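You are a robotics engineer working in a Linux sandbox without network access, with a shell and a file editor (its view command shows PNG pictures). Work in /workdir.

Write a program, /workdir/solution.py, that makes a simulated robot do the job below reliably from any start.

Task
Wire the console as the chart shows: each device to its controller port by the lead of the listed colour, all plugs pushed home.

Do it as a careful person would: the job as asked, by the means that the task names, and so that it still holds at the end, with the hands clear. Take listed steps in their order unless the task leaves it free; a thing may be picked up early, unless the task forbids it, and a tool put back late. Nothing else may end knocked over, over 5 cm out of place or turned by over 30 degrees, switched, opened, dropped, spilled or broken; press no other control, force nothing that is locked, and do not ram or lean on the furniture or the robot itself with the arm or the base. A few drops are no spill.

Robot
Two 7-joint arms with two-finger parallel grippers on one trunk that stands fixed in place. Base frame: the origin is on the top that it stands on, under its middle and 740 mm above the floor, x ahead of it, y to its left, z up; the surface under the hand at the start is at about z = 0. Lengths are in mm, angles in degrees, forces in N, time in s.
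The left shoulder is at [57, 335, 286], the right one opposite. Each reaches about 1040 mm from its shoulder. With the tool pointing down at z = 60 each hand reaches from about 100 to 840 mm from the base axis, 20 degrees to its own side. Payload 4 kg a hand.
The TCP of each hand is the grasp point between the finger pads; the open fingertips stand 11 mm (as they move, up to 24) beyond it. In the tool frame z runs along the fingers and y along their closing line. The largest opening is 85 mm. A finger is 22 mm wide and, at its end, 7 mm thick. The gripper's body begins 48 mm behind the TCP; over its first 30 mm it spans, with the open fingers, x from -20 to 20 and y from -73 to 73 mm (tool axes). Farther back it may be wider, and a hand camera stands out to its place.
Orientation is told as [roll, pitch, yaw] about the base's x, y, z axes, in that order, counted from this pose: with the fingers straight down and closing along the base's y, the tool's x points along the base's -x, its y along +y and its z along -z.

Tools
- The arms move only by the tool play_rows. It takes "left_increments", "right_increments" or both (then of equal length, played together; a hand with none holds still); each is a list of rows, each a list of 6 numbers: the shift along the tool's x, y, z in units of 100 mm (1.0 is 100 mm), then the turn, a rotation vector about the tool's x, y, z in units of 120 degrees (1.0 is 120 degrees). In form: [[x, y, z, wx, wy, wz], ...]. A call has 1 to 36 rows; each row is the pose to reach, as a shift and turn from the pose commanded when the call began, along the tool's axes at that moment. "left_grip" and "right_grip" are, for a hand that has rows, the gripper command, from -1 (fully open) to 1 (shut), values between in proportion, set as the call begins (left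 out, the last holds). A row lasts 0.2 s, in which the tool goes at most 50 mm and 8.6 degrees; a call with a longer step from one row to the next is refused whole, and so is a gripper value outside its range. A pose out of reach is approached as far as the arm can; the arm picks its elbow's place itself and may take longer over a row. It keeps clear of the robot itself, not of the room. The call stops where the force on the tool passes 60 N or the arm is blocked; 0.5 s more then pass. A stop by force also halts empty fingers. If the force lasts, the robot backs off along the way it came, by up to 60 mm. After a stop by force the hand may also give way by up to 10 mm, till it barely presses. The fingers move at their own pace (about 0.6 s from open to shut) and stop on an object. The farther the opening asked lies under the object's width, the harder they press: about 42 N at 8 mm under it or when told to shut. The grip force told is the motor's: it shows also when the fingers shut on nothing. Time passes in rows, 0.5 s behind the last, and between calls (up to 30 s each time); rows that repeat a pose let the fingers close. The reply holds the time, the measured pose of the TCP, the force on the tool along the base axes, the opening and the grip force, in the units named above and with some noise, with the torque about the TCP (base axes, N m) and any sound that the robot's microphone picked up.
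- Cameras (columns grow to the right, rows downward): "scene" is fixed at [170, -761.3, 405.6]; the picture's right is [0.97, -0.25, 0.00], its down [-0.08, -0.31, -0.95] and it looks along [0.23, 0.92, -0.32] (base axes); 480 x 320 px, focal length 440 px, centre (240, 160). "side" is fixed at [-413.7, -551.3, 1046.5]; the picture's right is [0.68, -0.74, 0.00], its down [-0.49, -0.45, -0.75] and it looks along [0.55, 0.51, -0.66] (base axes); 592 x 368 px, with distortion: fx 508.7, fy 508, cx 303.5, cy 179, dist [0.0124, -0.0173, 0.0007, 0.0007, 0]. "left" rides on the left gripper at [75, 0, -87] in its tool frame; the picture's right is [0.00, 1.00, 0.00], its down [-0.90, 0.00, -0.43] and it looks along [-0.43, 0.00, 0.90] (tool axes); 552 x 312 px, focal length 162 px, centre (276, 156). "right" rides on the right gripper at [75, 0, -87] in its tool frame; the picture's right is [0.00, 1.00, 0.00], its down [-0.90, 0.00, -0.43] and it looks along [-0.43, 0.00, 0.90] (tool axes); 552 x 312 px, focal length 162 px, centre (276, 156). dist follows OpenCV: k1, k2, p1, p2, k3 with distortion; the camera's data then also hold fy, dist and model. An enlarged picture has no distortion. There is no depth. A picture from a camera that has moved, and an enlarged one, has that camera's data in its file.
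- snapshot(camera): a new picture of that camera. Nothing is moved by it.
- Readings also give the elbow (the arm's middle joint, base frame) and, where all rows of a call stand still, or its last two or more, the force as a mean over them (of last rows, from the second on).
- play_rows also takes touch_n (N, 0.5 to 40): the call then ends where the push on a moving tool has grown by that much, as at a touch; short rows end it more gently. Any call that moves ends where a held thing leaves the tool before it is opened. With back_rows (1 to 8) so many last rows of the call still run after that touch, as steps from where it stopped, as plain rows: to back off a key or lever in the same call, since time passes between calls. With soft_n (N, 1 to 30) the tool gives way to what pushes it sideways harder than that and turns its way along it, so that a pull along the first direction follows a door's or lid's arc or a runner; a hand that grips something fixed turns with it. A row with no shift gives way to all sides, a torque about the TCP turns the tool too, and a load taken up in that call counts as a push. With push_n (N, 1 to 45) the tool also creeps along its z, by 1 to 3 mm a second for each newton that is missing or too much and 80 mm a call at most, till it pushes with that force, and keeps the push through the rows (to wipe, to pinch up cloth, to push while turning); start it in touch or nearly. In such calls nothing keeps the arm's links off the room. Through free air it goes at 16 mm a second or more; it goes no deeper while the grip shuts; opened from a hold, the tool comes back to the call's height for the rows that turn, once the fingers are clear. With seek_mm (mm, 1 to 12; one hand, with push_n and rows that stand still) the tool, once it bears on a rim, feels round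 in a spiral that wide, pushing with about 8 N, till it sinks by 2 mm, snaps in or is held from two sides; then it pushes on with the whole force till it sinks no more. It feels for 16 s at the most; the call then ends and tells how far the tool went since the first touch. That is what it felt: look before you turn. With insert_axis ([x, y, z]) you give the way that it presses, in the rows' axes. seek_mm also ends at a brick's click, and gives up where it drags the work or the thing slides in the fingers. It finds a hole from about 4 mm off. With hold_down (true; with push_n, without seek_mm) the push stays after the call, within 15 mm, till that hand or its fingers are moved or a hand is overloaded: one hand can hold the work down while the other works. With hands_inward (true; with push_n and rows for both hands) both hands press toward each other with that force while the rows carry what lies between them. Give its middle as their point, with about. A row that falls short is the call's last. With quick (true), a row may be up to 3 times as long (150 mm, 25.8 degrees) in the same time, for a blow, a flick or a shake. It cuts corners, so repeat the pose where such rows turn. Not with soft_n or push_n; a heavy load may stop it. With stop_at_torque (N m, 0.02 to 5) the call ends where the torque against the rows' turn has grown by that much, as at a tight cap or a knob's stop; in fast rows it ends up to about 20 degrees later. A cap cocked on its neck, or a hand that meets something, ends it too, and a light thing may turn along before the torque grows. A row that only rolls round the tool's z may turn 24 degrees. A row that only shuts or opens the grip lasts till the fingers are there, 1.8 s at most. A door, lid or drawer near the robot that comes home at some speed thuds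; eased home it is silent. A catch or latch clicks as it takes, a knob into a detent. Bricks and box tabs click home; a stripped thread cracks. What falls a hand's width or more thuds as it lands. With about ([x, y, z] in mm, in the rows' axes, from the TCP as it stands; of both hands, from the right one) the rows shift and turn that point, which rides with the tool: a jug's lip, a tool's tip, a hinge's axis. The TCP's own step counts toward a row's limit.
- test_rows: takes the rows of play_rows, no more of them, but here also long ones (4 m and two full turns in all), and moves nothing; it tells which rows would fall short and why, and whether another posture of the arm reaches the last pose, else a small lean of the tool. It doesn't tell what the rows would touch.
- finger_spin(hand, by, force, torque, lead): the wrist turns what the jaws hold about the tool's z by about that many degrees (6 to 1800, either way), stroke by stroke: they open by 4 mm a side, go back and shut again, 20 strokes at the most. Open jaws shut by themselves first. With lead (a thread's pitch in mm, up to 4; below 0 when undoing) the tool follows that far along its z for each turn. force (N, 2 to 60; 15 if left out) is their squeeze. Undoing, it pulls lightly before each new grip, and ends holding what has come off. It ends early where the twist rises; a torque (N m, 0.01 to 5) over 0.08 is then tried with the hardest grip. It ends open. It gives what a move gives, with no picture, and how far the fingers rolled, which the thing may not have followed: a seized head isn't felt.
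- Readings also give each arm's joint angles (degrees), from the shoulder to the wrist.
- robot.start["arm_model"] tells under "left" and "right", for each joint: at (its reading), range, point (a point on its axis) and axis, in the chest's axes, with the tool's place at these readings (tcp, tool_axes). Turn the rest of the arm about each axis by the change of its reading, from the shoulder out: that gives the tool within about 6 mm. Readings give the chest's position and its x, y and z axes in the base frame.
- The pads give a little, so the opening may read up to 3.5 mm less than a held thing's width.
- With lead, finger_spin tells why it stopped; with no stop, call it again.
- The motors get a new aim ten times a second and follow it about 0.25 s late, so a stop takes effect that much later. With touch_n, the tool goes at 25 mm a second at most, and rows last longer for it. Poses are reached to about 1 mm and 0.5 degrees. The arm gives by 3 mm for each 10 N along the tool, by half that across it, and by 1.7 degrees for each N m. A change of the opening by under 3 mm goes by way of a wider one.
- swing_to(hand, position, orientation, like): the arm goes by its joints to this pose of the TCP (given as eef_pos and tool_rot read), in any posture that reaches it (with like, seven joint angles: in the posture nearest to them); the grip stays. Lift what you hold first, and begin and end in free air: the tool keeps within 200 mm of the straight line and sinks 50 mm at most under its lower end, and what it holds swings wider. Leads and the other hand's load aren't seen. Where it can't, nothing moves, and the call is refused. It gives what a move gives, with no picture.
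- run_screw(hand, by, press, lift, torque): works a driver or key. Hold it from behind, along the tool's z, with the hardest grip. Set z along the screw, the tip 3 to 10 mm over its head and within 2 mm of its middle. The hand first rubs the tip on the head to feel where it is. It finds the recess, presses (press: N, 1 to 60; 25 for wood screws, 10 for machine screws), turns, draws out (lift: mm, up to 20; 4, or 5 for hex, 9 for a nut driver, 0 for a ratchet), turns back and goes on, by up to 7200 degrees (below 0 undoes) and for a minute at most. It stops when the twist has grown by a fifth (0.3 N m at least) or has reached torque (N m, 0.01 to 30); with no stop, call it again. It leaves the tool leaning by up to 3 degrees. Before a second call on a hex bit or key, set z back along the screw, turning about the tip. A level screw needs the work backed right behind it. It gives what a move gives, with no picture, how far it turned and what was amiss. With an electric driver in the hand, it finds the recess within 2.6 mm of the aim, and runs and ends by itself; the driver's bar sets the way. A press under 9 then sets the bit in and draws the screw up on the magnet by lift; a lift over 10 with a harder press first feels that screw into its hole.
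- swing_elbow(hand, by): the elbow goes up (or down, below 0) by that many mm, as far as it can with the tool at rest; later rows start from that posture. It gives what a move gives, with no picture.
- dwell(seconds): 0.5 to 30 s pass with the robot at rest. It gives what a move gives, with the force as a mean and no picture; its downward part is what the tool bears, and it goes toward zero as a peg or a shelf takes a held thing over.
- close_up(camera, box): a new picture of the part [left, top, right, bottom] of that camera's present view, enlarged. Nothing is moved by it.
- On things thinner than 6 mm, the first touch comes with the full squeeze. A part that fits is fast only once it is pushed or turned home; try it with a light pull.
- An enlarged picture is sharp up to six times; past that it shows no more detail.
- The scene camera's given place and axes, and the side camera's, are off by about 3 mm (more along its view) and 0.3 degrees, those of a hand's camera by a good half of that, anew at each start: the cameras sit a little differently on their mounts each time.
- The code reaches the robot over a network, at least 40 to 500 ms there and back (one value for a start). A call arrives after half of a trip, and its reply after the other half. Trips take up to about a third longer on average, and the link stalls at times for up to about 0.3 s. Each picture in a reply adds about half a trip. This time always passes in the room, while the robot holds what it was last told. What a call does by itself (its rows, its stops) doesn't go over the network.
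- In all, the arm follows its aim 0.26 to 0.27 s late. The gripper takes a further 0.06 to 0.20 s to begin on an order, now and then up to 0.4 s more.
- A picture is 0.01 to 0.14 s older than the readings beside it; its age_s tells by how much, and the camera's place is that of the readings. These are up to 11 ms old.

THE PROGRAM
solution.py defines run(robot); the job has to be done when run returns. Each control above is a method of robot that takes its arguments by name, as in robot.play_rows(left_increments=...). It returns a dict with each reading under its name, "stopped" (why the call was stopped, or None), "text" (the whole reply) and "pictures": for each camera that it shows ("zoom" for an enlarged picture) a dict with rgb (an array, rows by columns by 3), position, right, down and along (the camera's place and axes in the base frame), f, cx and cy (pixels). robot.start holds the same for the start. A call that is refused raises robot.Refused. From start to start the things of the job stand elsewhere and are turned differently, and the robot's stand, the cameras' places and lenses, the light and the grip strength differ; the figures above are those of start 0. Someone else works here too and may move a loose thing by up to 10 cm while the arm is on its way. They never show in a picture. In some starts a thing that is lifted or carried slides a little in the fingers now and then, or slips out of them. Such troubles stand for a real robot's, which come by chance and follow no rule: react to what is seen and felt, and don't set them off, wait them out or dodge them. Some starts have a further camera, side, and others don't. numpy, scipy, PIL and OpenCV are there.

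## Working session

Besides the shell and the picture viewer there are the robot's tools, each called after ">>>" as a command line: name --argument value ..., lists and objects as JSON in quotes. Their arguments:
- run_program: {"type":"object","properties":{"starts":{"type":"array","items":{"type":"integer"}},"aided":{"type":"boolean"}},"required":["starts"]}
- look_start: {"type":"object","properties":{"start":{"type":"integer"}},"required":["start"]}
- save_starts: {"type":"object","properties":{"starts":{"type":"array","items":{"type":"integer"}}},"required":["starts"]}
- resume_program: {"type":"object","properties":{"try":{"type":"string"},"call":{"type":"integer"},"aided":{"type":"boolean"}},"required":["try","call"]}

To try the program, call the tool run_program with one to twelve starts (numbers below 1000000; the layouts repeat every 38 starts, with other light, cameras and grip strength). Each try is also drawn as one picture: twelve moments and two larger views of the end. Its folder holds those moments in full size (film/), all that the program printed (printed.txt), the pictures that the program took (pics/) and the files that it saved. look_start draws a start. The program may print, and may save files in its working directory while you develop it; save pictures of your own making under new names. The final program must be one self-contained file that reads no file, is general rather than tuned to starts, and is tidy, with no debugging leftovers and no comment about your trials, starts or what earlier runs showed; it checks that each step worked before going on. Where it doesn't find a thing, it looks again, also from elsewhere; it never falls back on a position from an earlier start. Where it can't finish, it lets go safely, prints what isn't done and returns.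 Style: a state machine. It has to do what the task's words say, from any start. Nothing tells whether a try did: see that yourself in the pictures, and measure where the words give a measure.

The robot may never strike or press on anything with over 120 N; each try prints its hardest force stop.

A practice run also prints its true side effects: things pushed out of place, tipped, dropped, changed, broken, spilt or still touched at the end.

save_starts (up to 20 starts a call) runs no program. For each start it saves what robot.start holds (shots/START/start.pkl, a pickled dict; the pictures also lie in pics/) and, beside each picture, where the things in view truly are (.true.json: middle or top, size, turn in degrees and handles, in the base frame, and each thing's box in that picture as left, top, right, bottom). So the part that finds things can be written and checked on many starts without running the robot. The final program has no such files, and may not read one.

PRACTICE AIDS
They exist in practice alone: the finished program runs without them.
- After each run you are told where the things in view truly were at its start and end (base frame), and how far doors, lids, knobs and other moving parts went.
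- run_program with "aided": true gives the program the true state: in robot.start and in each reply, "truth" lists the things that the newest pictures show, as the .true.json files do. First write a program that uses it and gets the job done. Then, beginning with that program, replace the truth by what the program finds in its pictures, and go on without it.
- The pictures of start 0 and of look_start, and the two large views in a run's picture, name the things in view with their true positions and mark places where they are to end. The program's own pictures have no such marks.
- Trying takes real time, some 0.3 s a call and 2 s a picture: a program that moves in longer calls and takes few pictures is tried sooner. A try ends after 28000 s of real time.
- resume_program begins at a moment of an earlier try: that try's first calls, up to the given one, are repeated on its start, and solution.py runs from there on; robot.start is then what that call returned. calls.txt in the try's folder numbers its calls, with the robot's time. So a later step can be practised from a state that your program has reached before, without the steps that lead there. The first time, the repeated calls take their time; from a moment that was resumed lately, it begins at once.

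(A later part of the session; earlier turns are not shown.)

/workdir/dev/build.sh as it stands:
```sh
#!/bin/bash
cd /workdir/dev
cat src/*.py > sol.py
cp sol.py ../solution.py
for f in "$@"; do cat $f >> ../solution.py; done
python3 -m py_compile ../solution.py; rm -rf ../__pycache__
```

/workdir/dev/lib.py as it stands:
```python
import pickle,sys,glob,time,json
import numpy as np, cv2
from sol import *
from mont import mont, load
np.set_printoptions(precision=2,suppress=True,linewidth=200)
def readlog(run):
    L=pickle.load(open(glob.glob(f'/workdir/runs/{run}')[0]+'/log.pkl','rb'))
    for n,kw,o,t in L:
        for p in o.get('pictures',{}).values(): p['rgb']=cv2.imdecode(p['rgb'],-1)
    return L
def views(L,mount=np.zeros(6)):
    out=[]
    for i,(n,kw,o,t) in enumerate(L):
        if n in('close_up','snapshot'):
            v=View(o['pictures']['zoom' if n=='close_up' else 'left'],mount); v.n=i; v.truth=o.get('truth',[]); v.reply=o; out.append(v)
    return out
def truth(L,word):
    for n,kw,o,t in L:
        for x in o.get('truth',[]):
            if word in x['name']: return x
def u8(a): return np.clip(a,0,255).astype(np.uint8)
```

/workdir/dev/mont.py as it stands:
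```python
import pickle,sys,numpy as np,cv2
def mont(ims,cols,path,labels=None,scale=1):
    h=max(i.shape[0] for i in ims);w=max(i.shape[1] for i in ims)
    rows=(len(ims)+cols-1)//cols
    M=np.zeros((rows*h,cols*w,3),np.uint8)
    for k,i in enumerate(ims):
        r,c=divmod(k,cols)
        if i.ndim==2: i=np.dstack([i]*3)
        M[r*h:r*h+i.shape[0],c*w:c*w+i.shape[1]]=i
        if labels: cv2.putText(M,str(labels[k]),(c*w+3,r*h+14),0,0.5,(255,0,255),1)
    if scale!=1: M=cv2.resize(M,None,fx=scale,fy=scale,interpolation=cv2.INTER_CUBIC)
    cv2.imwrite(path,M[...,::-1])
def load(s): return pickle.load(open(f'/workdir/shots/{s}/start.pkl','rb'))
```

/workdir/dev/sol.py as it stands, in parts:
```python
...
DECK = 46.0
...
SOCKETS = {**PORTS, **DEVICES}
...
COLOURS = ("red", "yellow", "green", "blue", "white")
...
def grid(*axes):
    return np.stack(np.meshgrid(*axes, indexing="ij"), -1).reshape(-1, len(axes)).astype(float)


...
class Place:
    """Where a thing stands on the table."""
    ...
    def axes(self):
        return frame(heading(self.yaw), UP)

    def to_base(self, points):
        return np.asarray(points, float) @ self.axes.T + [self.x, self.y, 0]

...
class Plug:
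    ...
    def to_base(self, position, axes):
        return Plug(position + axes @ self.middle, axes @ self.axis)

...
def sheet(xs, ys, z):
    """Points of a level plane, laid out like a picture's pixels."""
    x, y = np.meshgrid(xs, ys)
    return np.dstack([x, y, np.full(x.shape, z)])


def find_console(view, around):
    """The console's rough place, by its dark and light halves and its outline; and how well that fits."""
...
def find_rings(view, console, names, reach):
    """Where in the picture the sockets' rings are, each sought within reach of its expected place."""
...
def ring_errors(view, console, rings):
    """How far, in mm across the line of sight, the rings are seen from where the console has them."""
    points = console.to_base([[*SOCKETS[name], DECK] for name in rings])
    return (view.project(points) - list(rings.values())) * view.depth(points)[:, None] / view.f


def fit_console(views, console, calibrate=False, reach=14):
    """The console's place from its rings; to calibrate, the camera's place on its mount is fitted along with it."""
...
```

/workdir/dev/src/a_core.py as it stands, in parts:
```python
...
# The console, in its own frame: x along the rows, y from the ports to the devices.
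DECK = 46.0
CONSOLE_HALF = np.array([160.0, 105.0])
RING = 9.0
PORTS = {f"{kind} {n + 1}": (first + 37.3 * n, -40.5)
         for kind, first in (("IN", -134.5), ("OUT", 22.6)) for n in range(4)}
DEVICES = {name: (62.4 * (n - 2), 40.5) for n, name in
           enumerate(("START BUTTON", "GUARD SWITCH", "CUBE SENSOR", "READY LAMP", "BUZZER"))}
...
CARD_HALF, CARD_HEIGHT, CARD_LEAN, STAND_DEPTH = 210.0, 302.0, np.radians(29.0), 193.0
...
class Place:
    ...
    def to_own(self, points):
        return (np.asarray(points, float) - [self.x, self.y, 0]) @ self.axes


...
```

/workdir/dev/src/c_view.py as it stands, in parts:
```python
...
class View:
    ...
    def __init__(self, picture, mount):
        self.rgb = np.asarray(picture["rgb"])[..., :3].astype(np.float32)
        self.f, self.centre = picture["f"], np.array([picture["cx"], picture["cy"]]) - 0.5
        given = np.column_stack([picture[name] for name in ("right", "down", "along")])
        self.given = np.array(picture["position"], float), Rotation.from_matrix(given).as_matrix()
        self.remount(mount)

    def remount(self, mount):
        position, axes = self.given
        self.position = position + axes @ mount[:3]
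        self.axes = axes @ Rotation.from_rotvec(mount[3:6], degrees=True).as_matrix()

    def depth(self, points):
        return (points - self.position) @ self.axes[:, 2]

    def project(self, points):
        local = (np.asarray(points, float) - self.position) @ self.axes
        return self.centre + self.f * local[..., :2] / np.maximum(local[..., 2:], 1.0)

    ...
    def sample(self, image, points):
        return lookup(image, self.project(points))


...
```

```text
                                                                                                                                                                                                                                                                                                                                                                                                                                                                                                                                                                                                                                                                                                                                                                                                                                                                                                                                                                                                                                                                                                                                                                                                                                                                                                                                                                                                                                                                                                                                                                                                                                                                                                                                                                                                                                                                                                                                                                                               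                                                                                                                                                                                                                                                                                                                                                                                                                                                                                                                                                                                           real 46 s

start 15: the program ran to its end; ended at 46 s after 20 calls; force stops 0; side effects: none; picture: runs/009_start15/film.png
truly, at the start (base frame, mm): green lead middle [563.0, 201.0, 2.0]; green plug middle [470.0, 127.0, 7.0], turned -179.0 degrees; green plug middle [495.0, 103.0, 7.0], turned -47.0 degrees; yellow lead middle [410.0, 349.0, 2.0]; yellow plug middle [310.0, 284.0, 7.0], turned -57.0 degrees; yellow plug middle [333.0, 258.0, 7.0], turned -82.0 degrees; blue lead middle [642.0, 135.0, 2.0]; blue plug middle [557.0, 52.0, 7.0], turned 146.0 degrees; blue plug middle [584.0, 31.0, 7.0], turned -44.0 degrees; white lead middle [533.0, 265.0, 2.0]; white plug middle [436.0, 196.0, 7.0], turned 178.0 degrees; white plug middle [460.0, 170.0, 7.0], turned -51.0 degrees; red lead middle [497.0, 320.0, 2.0]; red plug middle [394.0, 260.0, 7.0], turned 153.0 degrees; red plug middle [416.0, 233.0, 7.0], turned -55.0 degrees; wiring chart middle [400.0, -196.0, 133.0], turned -137.0 degrees
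truly, at the end (base frame, mm): green lead middle [563.0, 201.0, 2.0]; green plug middle [470.0, 127.0, 7.0], turned -179.0 degrees; green plug middle [495.0, 103.0, 7.0], turned -47.0 degrees; yellow lead middle [410.0, 349.0, 2.0]; yellow plug middle [310.0, 284.0, 7.0], turned -57.0 degrees; yellow plug middle [333.0, 258.0, 7.0], turned -82.0 degrees; blue lead middle [642.0, 135.0, 2.0]; blue plug middle [557.0, 52.0, 7.0], turned 146.0 degrees; blue plug middle [584.0, 31.0, 7.0], turned -44.0 degrees; white lead middle [533.0, 265.0, 2.0]; white plug middle [436.0, 196.0, 7.0], turned 178.0 degrees; white plug middle [460.0, 170.0, 7.0], turned -51.0 degrees; red lead middle [497.0, 320.0, 2.0]; red plug middle [394.0, 260.0, 7.0], turned 153.0 degrees; red plug middle [416.0, 233.0, 7.0], turned -55.0 degrees; wiring console middle [260.0, 20.0, 32.0], turned -132.0 degrees
                                                                                                                                                                                                                                                                                                                                                                                                                                                                                                                                                                                                                                                                                                                                                                                                                                                                                                                                                                                                                                                                                                                                                                                                                                                                                                                                                                                                                                                                                                                                                             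                                                                                                                                                                                                                                                                                                                                                                                                                                                                                                                                                                                                                                                                                                                                                                                                                                                                                                                                                                                                                             real 40 s

start 18: the program ran to its end; ended at 48 s after 19 calls; force stops 0; side effects: none; picture: runs/009_start18/film.png
truly, at the start (base frame, mm): green lead middle [417.0, 544.0, 3.0]; green plug middle [392.0, 428.0, 6.0], turned -4.0 degrees; green plug middle [424.0, 426.0, 6.0], turned -3.0 degrees; yellow lead middle [102.0, 548.0, 2.0]; yellow plug middle [108.0, 429.0, 7.0], turned -13.0 degrees; yellow plug middle [142.0, 435.0, 7.0], turned -14.0 degrees; blue lead middle [459.0, 544.0, 3.0]; blue plug middle [491.0, 424.0, 6.0], turned -165.0 degrees; blue plug middle [520.0, 448.0, 6.0], turned -161.0 degrees; white lead middle [351.0, 570.0, 2.0]; white plug middle [318.0, 455.0, 7.0], turned -144.0 degrees; white plug middle [353.0, 451.0, 7.0], turned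 -12.0 degrees; red lead middle [183.0, 505.0, 2.0]; red plug middle [238.0, 398.0, 7.0], turned 4.0 degrees; red plug middle [266.0, 419.0, 7.0], turned 33.0 degrees; wiring chart middle [575.0, 111.0, 133.0], turned -88.0 degrees
truly, at the end (base frame, mm): green lead middle [417.0, 544.0, 3.0]; green plug middle [392.0, 428.0, 6.0], turned -4.0 degrees; green plug middle [424.0, 426.0, 6.0], turned -3.0 degrees; yellow lead middle [102.0, 548.0, 2.0]; yellow plug middle [108.0, 429.0, 7.0], turned -13.0 degrees; yellow plug middle [142.0, 435.0, 7.0], turned -14.0 degrees; blue lead middle [459.0, 544.0, 3.0]; blue plug middle [491.0, 424.0, 6.0], turned -165.0 degrees; blue plug middle [520.0, 448.0, 6.0], turned -161.0 degrees; white lead middle [351.0, 570.0, 2.0]; white plug middle [318.0, 455.0, 7.0], turned -144.0 degrees; white plug middle [353.0, 451.0, 7.0], turned -12.0 degrees; red lead middle [183.0, 505.0, 2.0]; red plug middle [238.0, 398.0, 7.0], turned 4.0 degrees; red plug middle [266.0, 419.0, 7.0], turned 33.0 degrees; wiring console middle [291.0, 176.0, 32.0], turned -88.0 degrees
                                                                                                                                                                                                                                                                                                                                                                                                                                                                                                                                                                                                                                                                                                                                                                                                                                                                                                                                                                                                                                                                                                                                                                                                                                                                                                                      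                                                                                                                                                                                                                                                                                                                                                                                                                                                                                                                                                                                                                                                                                                                                                                                                                                                                                                                                                                                                                                                                                                                                                                                                                                                                    real 36 s
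```

```bash
cd /workdir/dev
cat > t_cal.py <<'EOF'
from lib import *
runs=[f'009_start{s}' for s in (1,3,4,6,7,9,11,13,15,18)]
D=[]
for r in runs:
    L=readlog(r); V=views(L)
    c,s=find_console(V[0],[330,90]); c,_=fit_console(V[:1],c)
    c,m=fit_console(V[2:5],c,True); T=truth(L,'console')
    for v in V: v.remount(m)
    R=[find_rings(v,c,SOCKETS,4) for v in V[2:6]]
    e=[ring_errors(v,c,x) for v,x in zip(V[2:6],R)]
    print(r,round(s,2),np.r_[c.x,c.y,c.yaw]-[*T['centre'][:2],T['yaw']],m,[len(x) for x in R],np.array([np.sqrt((x**2).mean()) for x in e]),'dwell',(e[3].mean(0)-e[2].mean(0)), 'move',V[5].given[0]-V[4].given[0])
    D.append((V[2:6],R,c,m,T))
names=list(SOCKETS)
def err(x,foc,dz):
    S=x[:26].reshape(13,2); out=[(S-list(SOCKETS.values())).ravel()*0.02]
    for k,(V,R,c,m,T) in enumerate(D):
        p=x[29+11*k:40+11*k]; C=Place(*p[:3])
        for v,rr in zip(V,R):
            v.remount(p[3:9]); P=C.to_base([[*S[names.index(n)],DECK+x[26]+p[10]*dz] for n in rr])
            px=v.centre+x[27:29]+(v.project(P)-v.centre)*(1+p[9]*foc)
            out.append(((px-list(rr.values()))*v.depth(P)[:,None]/v.f).ravel())
        out+=[0.04*p[3:6],0.3*p[6:9],[p[9]*1,p[10]*.01],0.3*(p[:3]-[*T['centre'][:2],T['yaw']])]
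    return np.concatenate(out)
x0=np.r_[np.ravel(list(SOCKETS.values())),0,0,0,np.concatenate([[c.x,c.y,c.yaw,*m,0,0] for V,R,c,m,T in D])]
for foc,dz in((0,0),(1,0),(0,1)):
    o=least_squares(err,x0,args=(foc,dz),max_nfev=8,x_scale='jac'); x=o.x
    print('foc',foc,'dz',dz,'rms',np.sqrt((o.fun**2).mean())); print(x[:26].reshape(13,2).T,x[26:29]); p=x[29:].reshape(-1,11); p[:,9]*=100; print(p[:,3:])
EOF
python3 t_cal.py
```

```text
009_start1 0.78 [0.78 2.14 0.02] [ 2.66  0.73 -1.33  0.03 -0.07  0.05] [13, 7, 13, 13] [0.28 0.17 0.22 0.24] dwell [-0.01  0.02] move [-0.1 -0.1 -0.1]
009_start3 0.78 [ 1.78 -2.52 -0.35] [-2.01  1.9  -2.17 -0.03 -0.03  0.27] [13, 13, 13, 13] [0.18 0.2  0.19 0.2 ] dwell [-0.01 -0.  ] move [0.  0.  0.1]
009_start4 0.71 [ 2.63 -0.5   0.25] [ 0.89  2.41 -1.79  0.05  0.06 -0.04] [13, 13, 13, 13] [0.19 0.21 0.13 0.13] dwell [0.01 0.01] move [0.  0.  0.1]
009_start6 0.78 [ 1.03  1.43 -0.09] [-0.27  1.4  -2.79  0.05  0.27 -0.22] [13, 13, 13, 13] [0.15 0.12 0.14 0.18] dwell [-0.04  0.07] move [0. 0. 0.]
009_start7 0.77 [-1.21 -0.11  0.12] [ 0.26  0.69 -1.83  0.07  0.14 -0.4 ] [13, 13, 13, 13] [0.14 0.11 0.14 0.14] dwell [0.03 0.02] move [ 0.  -0.1  0. ]
009_start9 0.78 [ 1.36 -1.35 -0.05] [ 1.51  2.68 -2.64  0.21 -0.43  0.33] [13, 13, 13, 13] [0.18 0.28 0.2  0.18] dwell [0.08 0.02] move [ 0.  -0.1  0. ]
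009_start11 0.75 [ 1.34 -0.63  0.5 ] [ 2.81  1.62  1.64  0.17  0.03 -0.35] [13, 13, 13, 13] [0.24 0.25 0.1  0.11] dwell [0.   0.05] move [ 0.1 -0.1  0.1]
009_start13 0.74 [-0.15  1.13  0.41] [-0.68  1.02 -4.15 -0.1   0.18 -0.06] [13, 13, 13, 13] [0.14 0.11 0.13 0.17] dwell [-0.08  0.07] move [-0.1  0.  -0.1]
009_start15 0.76 [ 1.19  0.1  -0.08] [ 1.47 -0.19 -0.92 -0.06 -0.17  0.24] [13, 13, 13, 13] [0.16 0.16 0.09 0.1 ] dwell [ 0. -0.] move [-0.1 -0.2 -0.1]
009_start18 0.82 [-0.05 -0.91  0.2 ] [0.14 0.29 0.92 0.17 0.09 0.13] [13, 13, 13, 13] [0.13 0.15 0.13 0.13] dwell [ 0.   -0.01] move [ 0.1 -0.1  0. ]
foc 0 dz 0 rms 0.09508097136270424
[[-133.01  -96.22  -59.27  -22.41   22.41   59.25   96.08  132.91 -123.9   -62.01   -0.33   61.5   123.23]
 [ -40.06  -39.94  -39.81  -39.69  -39.52  -39.4   -39.27  -39.14   39.77   39.98   40.18   40.38   40.59]] [-0.71  0.68  0.15]
[[ 2.47 -0.75  2.65 -0.07  0.06 -0.23  0.   -0.  ]
 [-1.19 -0.75  1.02 -0.04  0.06  0.21  0.    0.  ]
 [ 0.93  0.55  1.72  0.02  0.17 -0.06  0.   -0.  ]
 [ 0.06 -0.8   0.5   0.    0.4  -0.35  0.   -0.  ]
 [ 1.04 -0.8   1.95 -0.03  0.13 -0.46 -0.   -0.  ]
 [ 2.08  0.69  0.75  0.21 -0.32  0.26  0.   -0.  ]
 [ 2.25  0.44  5.49  0.16  0.22 -0.35 -0.    0.  ]
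 [ 0.01 -0.27 -0.28 -0.16  0.17 -0.06  0.   -0.  ]
 [ 0.9  -1.12  2.97 -0.04  0.04  0.13  0.   -0.  ]
 [-0.   -1.41  4.4   0.13  0.24  0.07  0.    0.  ]]
foc 1 dz 0 rms 0.0925287527279261
[[-133.07  -96.27  -59.3   -22.42   22.42   59.28   96.14  133.   -123.97  -62.05   -0.33   61.54  123.32]
 [ -40.1   -39.98  -39.85  -39.73  -39.57  -39.44  -39.32  -39.18   39.77   39.98   40.18   40.38   40.59]] [-0.69  0.58  0.17]
[[ 2.37 -0.94  3.16 -0.12  0.08 -0.23 -0.31  0.  ]
 [-1.14 -1.02  1.55 -0.1   0.06  0.19 -0.31 -0.  ]
 [ 0.86  0.13  2.26 -0.04  0.18 -0.05 -0.34  0.  ]
 [ 0.01 -0.48 -0.26  0.04  0.38 -0.34  0.26 -0.  ]
 [ 1.17 -0.54  0.89  0.02  0.08 -0.46  0.39  0.  ]
 [ 2.08  0.74  0.52  0.21 -0.33  0.26  0.02 -0.  ]
 [ 2.35  0.36  5.95  0.13  0.18 -0.37 -0.28 -0.  ]
 [ 0.03 -0.2  -0.6  -0.15  0.15 -0.06  0.06 -0.  ]
 [ 0.84 -1.02  2.62 -0.03  0.04  0.14  0.08  0.  ]
 [ 0.04 -1.25  4.01  0.14  0.22  0.07  0.1   0.  ]]
foc 0 dz 1 rms 0.08614719587425518
[[-133.54  -96.61  -59.51  -22.5    22.51   59.51   96.5   133.5  -124.4   -62.27   -0.33   61.77  123.78]
 [ -40.24  -40.12  -40.    -39.89  -39.73  -39.61  -39.5   -39.37   39.92   40.11   40.31   40.5    40.7 ]] [-0.64  0.37  0.18]
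[[ 3.06 -0.76  1.81 -0.06 -0.04 -0.2   0.   -0.48]
 [-1.16 -0.47 -0.23 -0.04  0.03  0.2  -0.    0.02]
 [ 0.84  0.06  0.38 -0.    0.17 -0.07  0.   -0.21]
 [-0.2   0.   -0.78  0.02  0.35 -0.29  0.    0.27]
 [ 0.75 -0.37  0.36 -0.04  0.12 -0.47  0.    0.37]
 [ 2.21  0.86 -0.53  0.2  -0.36  0.24 -0.    0.01]
 [ 1.89  0.64  4.7   0.15  0.22 -0.4   0.   -0.39]
 [-0.08  0.1  -1.64 -0.17  0.14 -0.07  0.    0.14]
 [ 0.77 -0.78  1.84 -0.04  0.01  0.14  0.   -0.04]
 [ 0.16 -0.65  3.12  0.14  0.15  0.12  0.    0.25]]
```

```bash
cd /workdir/dev; sed -i 's/first + 37.3 \* n, -40.5/first + 37.0 * n, -40.0/; s/("IN", -134.5), ("OUT", 22.6)/("IN", -133.5), ("OUT", 22.5)/; s/62.4 \* (n - 2), 40.5/62.0 * (n - 2), 40.0/' src/a_core.py; ./build.sh gather.py wrap.py; sed -i 's/ravel()\*0.02\]/ravel()*20]/; s/0.3\*(p\[:3\]/0.02*(p[:3]/; s/print(x\[:26\].reshape(13,2).T,x\[26:29\])/print(x[26:29])/' t_cal.py; python3 t_cal.py
```

```text
009_start1 0.78 [0.77 1.77 0.2 ] [ 2.13 -0.18  1.12 -0.03 -0.   -0.12] [13, 7, 13, 13] [0.25 0.09 0.24 0.25] dwell [-0.01  0.02] move [-0.1 -0.1 -0.1]
009_start3 0.78 [ 1.74 -2.85 -0.48] [-2.42  1.68  0.1   0.04 -0.06  0.41] [13, 13, 13, 13] [0.09 0.25 0.26 0.27] dwell [-0.01  0.  ] move [0.  0.  0.1]
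009_start4 0.71 [ 3.29 -0.26  0.13] [ 1.23  2.66  0.86  0.09 -0.04  0.07] [13, 13, 13, 13] [0.19 0.23 0.04 0.04] dwell [0.01 0.01] move [0.  0.  0.1]
009_start6 0.78 [ 1.61  1.3  -0.19] [-0.52  1.57 -0.26  0.1   0.22 -0.12] [13, 13, 13, 13] [0.12 0.17 0.15 0.2 ] dwell [-0.04  0.07] move [0. 0. 0.]
009_start7 0.77 [-1.37 -0.12  0.12] [ 0.53 -0.3   0.39  0.01  0.06 -0.41] [13, 13, 13, 13] [0.1  0.07 0.11 0.1 ] dwell [0.03 0.02] move [ 0.  -0.1  0. ]
009_start9 0.78 [ 2.5  -1.61 -0.17] [ 1.32  3.56  0.06  0.27 -0.48  0.44] [13, 13, 13, 13] [0.15 0.32 0.22 0.17] dwell [0.08 0.02] move [ 0.  -0.1  0. ]
009_start11 0.75 [ 1.26 -0.47  0.44] [ 2.3   1.    4.11  0.2   0.12 -0.22] [13, 13, 13, 13] [0.26 0.28 0.05 0.06] dwell [0.   0.05] move [ 0.1 -0.1  0.1]
009_start13 0.74 [-0.29  1.14  0.41] [-0.36  0.03 -1.9  -0.16  0.1  -0.07] [13, 13, 13, 13] [0.11 0.05 0.11 0.18] dwell [-0.09  0.07] move [-0.1  0.  -0.1]
009_start15 0.76 [ 1.13  0.27 -0.11] [ 1.18 -0.66  1.44 -0.01 -0.12  0.31] [13, 13, 13, 13] [0.12 0.16 0.07 0.07] dwell [ 0. -0.] move [-0.1 -0.2 -0.1]
009_start18 0.82 [ 0.19 -0.66  0.04] [ 0.66  0.17  3.3   0.2  -0.02  0.27] [13, 13, 13, 13] [0.1  0.1  0.05 0.05] dwell [ 0.   -0.01] move [ 0.1 -0.1  0. ]
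foc 0 dz 0 rms 0.09096148406417592
[-0.58  0.57  0.31]
[[ 2.93 -0.15  1.59 -0.04 -0.04 -0.1  -0.   -0.  ]
 [-1.32  0.01  0.11 -0.05  0.03  0.23  0.   -0.  ]
 [ 1.05  1.03  0.67  0.01  0.13 -0.03 -0.   -0.  ]
 [ 0.43 -0.69 -0.72 -0.    0.36 -0.34  0.   -0.  ]
 [ 1.12 -0.54  0.84 -0.06  0.11 -0.48  0.   -0.  ]
 [ 2.09  1.24 -0.27  0.2  -0.35  0.28 -0.   -0.  ]
 [ 2.15  0.91  4.46  0.16  0.23 -0.39  0.    0.  ]
 [ 0.09 -0.   -1.4  -0.19  0.15 -0.08 -0.   -0.  ]
 [ 0.81 -0.61  1.95 -0.02  0.06  0.09 -0.    0.  ]
 [ 0.08 -1.07  3.31  0.11  0.2   0.09  0.    0.  ]]
foc 1 dz 0 rms 0.08832166746746407
[-0.59  0.48  0.32]
[[ 2.78 -0.41  2.36 -0.09 -0.02 -0.1  -0.34  0.  ]
 [-1.28 -0.39  0.66 -0.09  0.03  0.22 -0.26  0.  ]
 [ 0.99  0.7   1.1  -0.03  0.13 -0.03 -0.21 -0.  ]
 [ 0.33 -0.34 -1.27  0.04  0.34 -0.34  0.26  0.  ]
 [ 1.26 -0.29 -0.14 -0.01  0.05 -0.48  0.44 -0.  ]
 [ 2.06  1.29 -0.45  0.21 -0.36  0.28  0.08  0.  ]
 [ 2.26  0.75  5.19  0.13  0.2  -0.4  -0.32 -0.  ]
 [ 0.12  0.07 -1.67 -0.17  0.13 -0.08  0.12  0.  ]
 [ 0.77 -0.6   1.91 -0.02  0.05  0.1   0.02 -0.  ]
 [ 0.11 -0.95  3.06  0.12  0.18  0.08  0.12  0.  ]]
foc 0 dz 1 rms 0.08159978706353414
[-0.65  0.36  0.23]
[[ 3.39 -0.39  2.12 -0.01 -0.12 -0.07 -0.   -0.5 ]
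 [-1.37 -0.11  0.12 -0.04  0.01  0.23 -0.    0.04]
 [ 0.96  0.47  0.64  0.01  0.13 -0.05 -0.   -0.1 ]
 [-0.01  0.21 -0.49  0.02  0.33 -0.31 -0.    0.26]
 [ 0.84 -0.47  0.55 -0.05  0.1  -0.47 -0.    0.37]
 [ 2.18  0.89 -0.32  0.2  -0.37  0.27 -0.    0.  ]
 [ 1.77  0.68  4.95  0.17  0.25 -0.43 -0.   -0.42]
 [-0.   -0.   -1.45 -0.18  0.13 -0.08 -0.    0.14]
 [ 0.69 -0.7   2.08 -0.02  0.03  0.11 -0.   -0.04]
 [ 0.22 -0.71  3.31  0.13  0.14  0.13  0.    0.24]]
```

```bash
cd /workdir/dev; sed -i 's/^DECK = 46.0/DECK = 45.4/' src/a_core.py; sed -i 's/np.array(\[picture\["cx"\], picture\["cy"\]\]) - 0.5/np.array([picture["cx"], picture["cy"]])/' src/c_view.py; ./build.sh gather.py wrap.py; cat >> lib.py <<'EOF'
GATHER=[f'009_start{s}' for s in (1,3,4,6,7,9,11,13,15,18)]
def prep(r):
    L=readlog(r); V=views(L)
    c,s=find_console(V[0],[330,90]); c,_=fit_console(V[:1],c)
    c,m=fit_console(V[2:5],c,True)
    for v in V: v.remount(m)
    return L,V,c,m
def cached():
    import os
    if not os.path.exists('/tmp/g.pkl'): pickle.dump([prep(r) for r in GATHER],open('/tmp/g.pkl','wb'))
    return pickle.load(open('/tmp/g.pkl','rb'))
EOF
cat > t_ch.py <<'EOF'
from lib import *
G=cached(); I=[]
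for L,V,c,m in G:
    k=truth(L,'chart')
    if not k: continue
    p=Place(*k['centre'][:2],k['yaw']); ch=Place(*p.to_base([0,-96,0])[:2],p.yaw)
    print(c.to_own([ch.x,ch.y,0]),ch.yaw-c.yaw)
    x,h=np.meshgrid(np.arange(-230,230,1.),np.arange(310,-20,-1.))
    P=ch.to_base(np.dstack([x,h*np.sin(CARD_LEAN),h*np.cos(CARD_LEAN)]))
    if len(I)<9:
        I+=[u8(V[0].sample(V[0].rgb,P)),u8(V[1].sample(V[1].rgb,P)),u8(V[2].sample(V[2].rgb,c.to_base(sheet(np.arange(-170,170,.74),np.arange(120,-120,-.74),DECK))))]
mont(I,3,'../view/a.png')
EOF
python3 t_ch.py
```

```text
[ -7.55 192.35   0.  ] 8.251765370157855
[-30.04 152.72   0.  ] 4.80588277476798
[ 33.57 179.75   0.  ] 16.996320368986204
[ 85.48 131.6    0.  ] -5.682526153883998
[ 59.89 151.94   0.  ] -5.205437413275121
[ 74.92 185.87   0.  ] -0.29706991754582646
```

View /workdir/view/a.png

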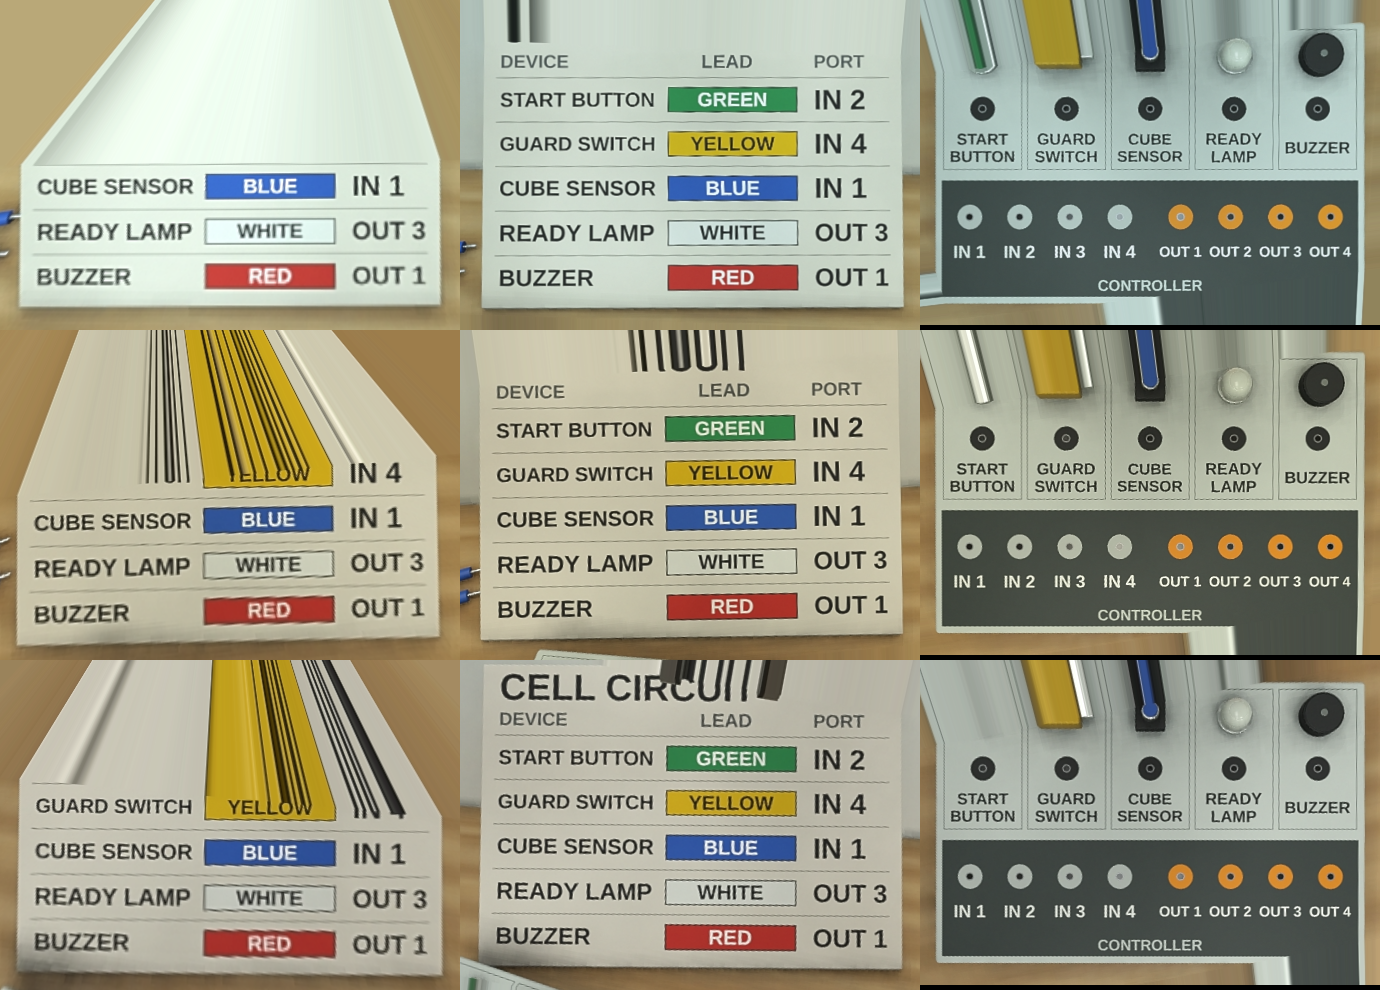

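```bash
cd /workdir/dev; cat > t_col.py <<'EOF'
from lib import *
G=cached()
for L,V,c,m in G:
    P=c.to_base(grid((-93,-31,31,93),(33,40,47),(DECK,)))+c.axes[:,0]*8
    W=np.median(V[2].sample(V[2].rgb,P),0); w=W/W.mean()
    v=V[6]; s=f'{W.round()} '
    for col in COLOURS:
        pts=np.array([t['centre'] for t in v.truth if t['name']==col+' plug']).reshape(-1,3)
        if len(pts):
            x=v.sample(v.rgb,pts).mean(0)/w; s+=f'{col[0]} {x/x.max()} {x.max()/W.mean():.2f} '
    T=v.sample(v.rgb,c.to_base(grid((-175,),np.arange(-150,100,5),(0,))))/w; T=T/T.max(1,keepdims=True)
    print(s,'T',np.percentile(T,[5,95],axis=0)[:,1:].T.ravel())
mont([u8(V[k].rgb) for L,V,c,m in G[:6] for k in (6,7)],3,'../view/a.png')
EOF
python3 t_col.py
```

```text
[150. 152. 132.] r [1.   0.41 0.4 ] 1.02 y [1.   0.8  0.25] 1.16 g [0.56 1.   0.69] 0.74 b [0.46 0.58 1.  ] 0.99 w [1.   0.98 0.99] 1.12  T [0.79 0.82 0.58 0.64]
[173. 196. 189.] r [1.   0.43 0.42] 1.14 y [1.   0.81 0.35] 1.25 g [0.57 1.   0.7 ] 0.83 b [0.45 0.59 1.  ] 1.06 w [1.   0.95 0.97] 1.30  T [0.79 0.83 0.6  0.66]
[231. 254. 247.] r [1.   0.41 0.39] 1.08 y [1.   0.88 0.35] 1.10 g [0.54 1.   0.68] 0.81 b [0.45 0.59 1.  ] 1.01 w [1.   0.91 0.94] 1.10  T [0.8  0.84 0.59 0.65]
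[214. 224. 206.] r [1.   0.39 0.38] 0.97 y [1.   0.8  0.27] 1.02 g [0.56 1.   0.69] 0.72 b [0.44 0.57 1.  ] 0.94 w [1.   0.97 0.98] 1.10  T [0.78 0.82 0.57 0.63]
[180. 186. 165.] r [1.   0.31 0.29] 0.88 y [1.   0.79 0.24] 1.06 g [0.51 1.   0.66] 0.64 b [0.46 0.58 1.  ] 0.97 w [1.   0.97 0.97] 1.06  T [0.77 0.82 0.56 0.62]
[178. 185. 175.] r [1.   0.39 0.38] 0.90 y [1.   0.8  0.29] 0.96 g [0.54 1.   0.69] 0.66 b [0.44 0.57 1.  ] 0.88 w [1.   0.98 0.98] 1.04  T [0.78 0.82 0.58 0.64]
[183. 202. 184.] r [1.   0.42 0.4 ] 1.11 y [1.   0.8  0.33] 1.20 g [0.56 1.   0.7 ] 0.83 b [0.42 0.57 1.  ] 1.01 w [1.   0.97 0.98] 1.25  T [0.79 0.83 0.59 0.65]
[151. 170. 170.] r [1.   0.34 0.33] 0.97 y [1.   0.79 0.25] 1.06 g [0.49 1.   0.67] 0.69 b [0.43 0.57 1.  ] 1.00 w [1.   0.97 0.97] 1.10  T [0.78 0.82 0.57 0.63]
[200. 209. 196.] r [1.   0.44 0.43] 1.08 y [1.   0.82 0.34] 1.17 g [0.59 1.   0.72] 0.81 b [0.45 0.59 1.  ] 1.02 w [1.   0.96 0.98] 1.22  T [0.8  0.83 0.59 0.66]
[176. 190. 176.] r [1.   0.32 0.3 ] 0.99 y [1.   0.79 0.24] 1.19 g [0.56 1.   0.7 ] 0.81 b [0.45 0.58 1.  ] 1.07 w [1.   0.97 0.98] 1.24  T [0.78 0.82 0.58 0.63]
```

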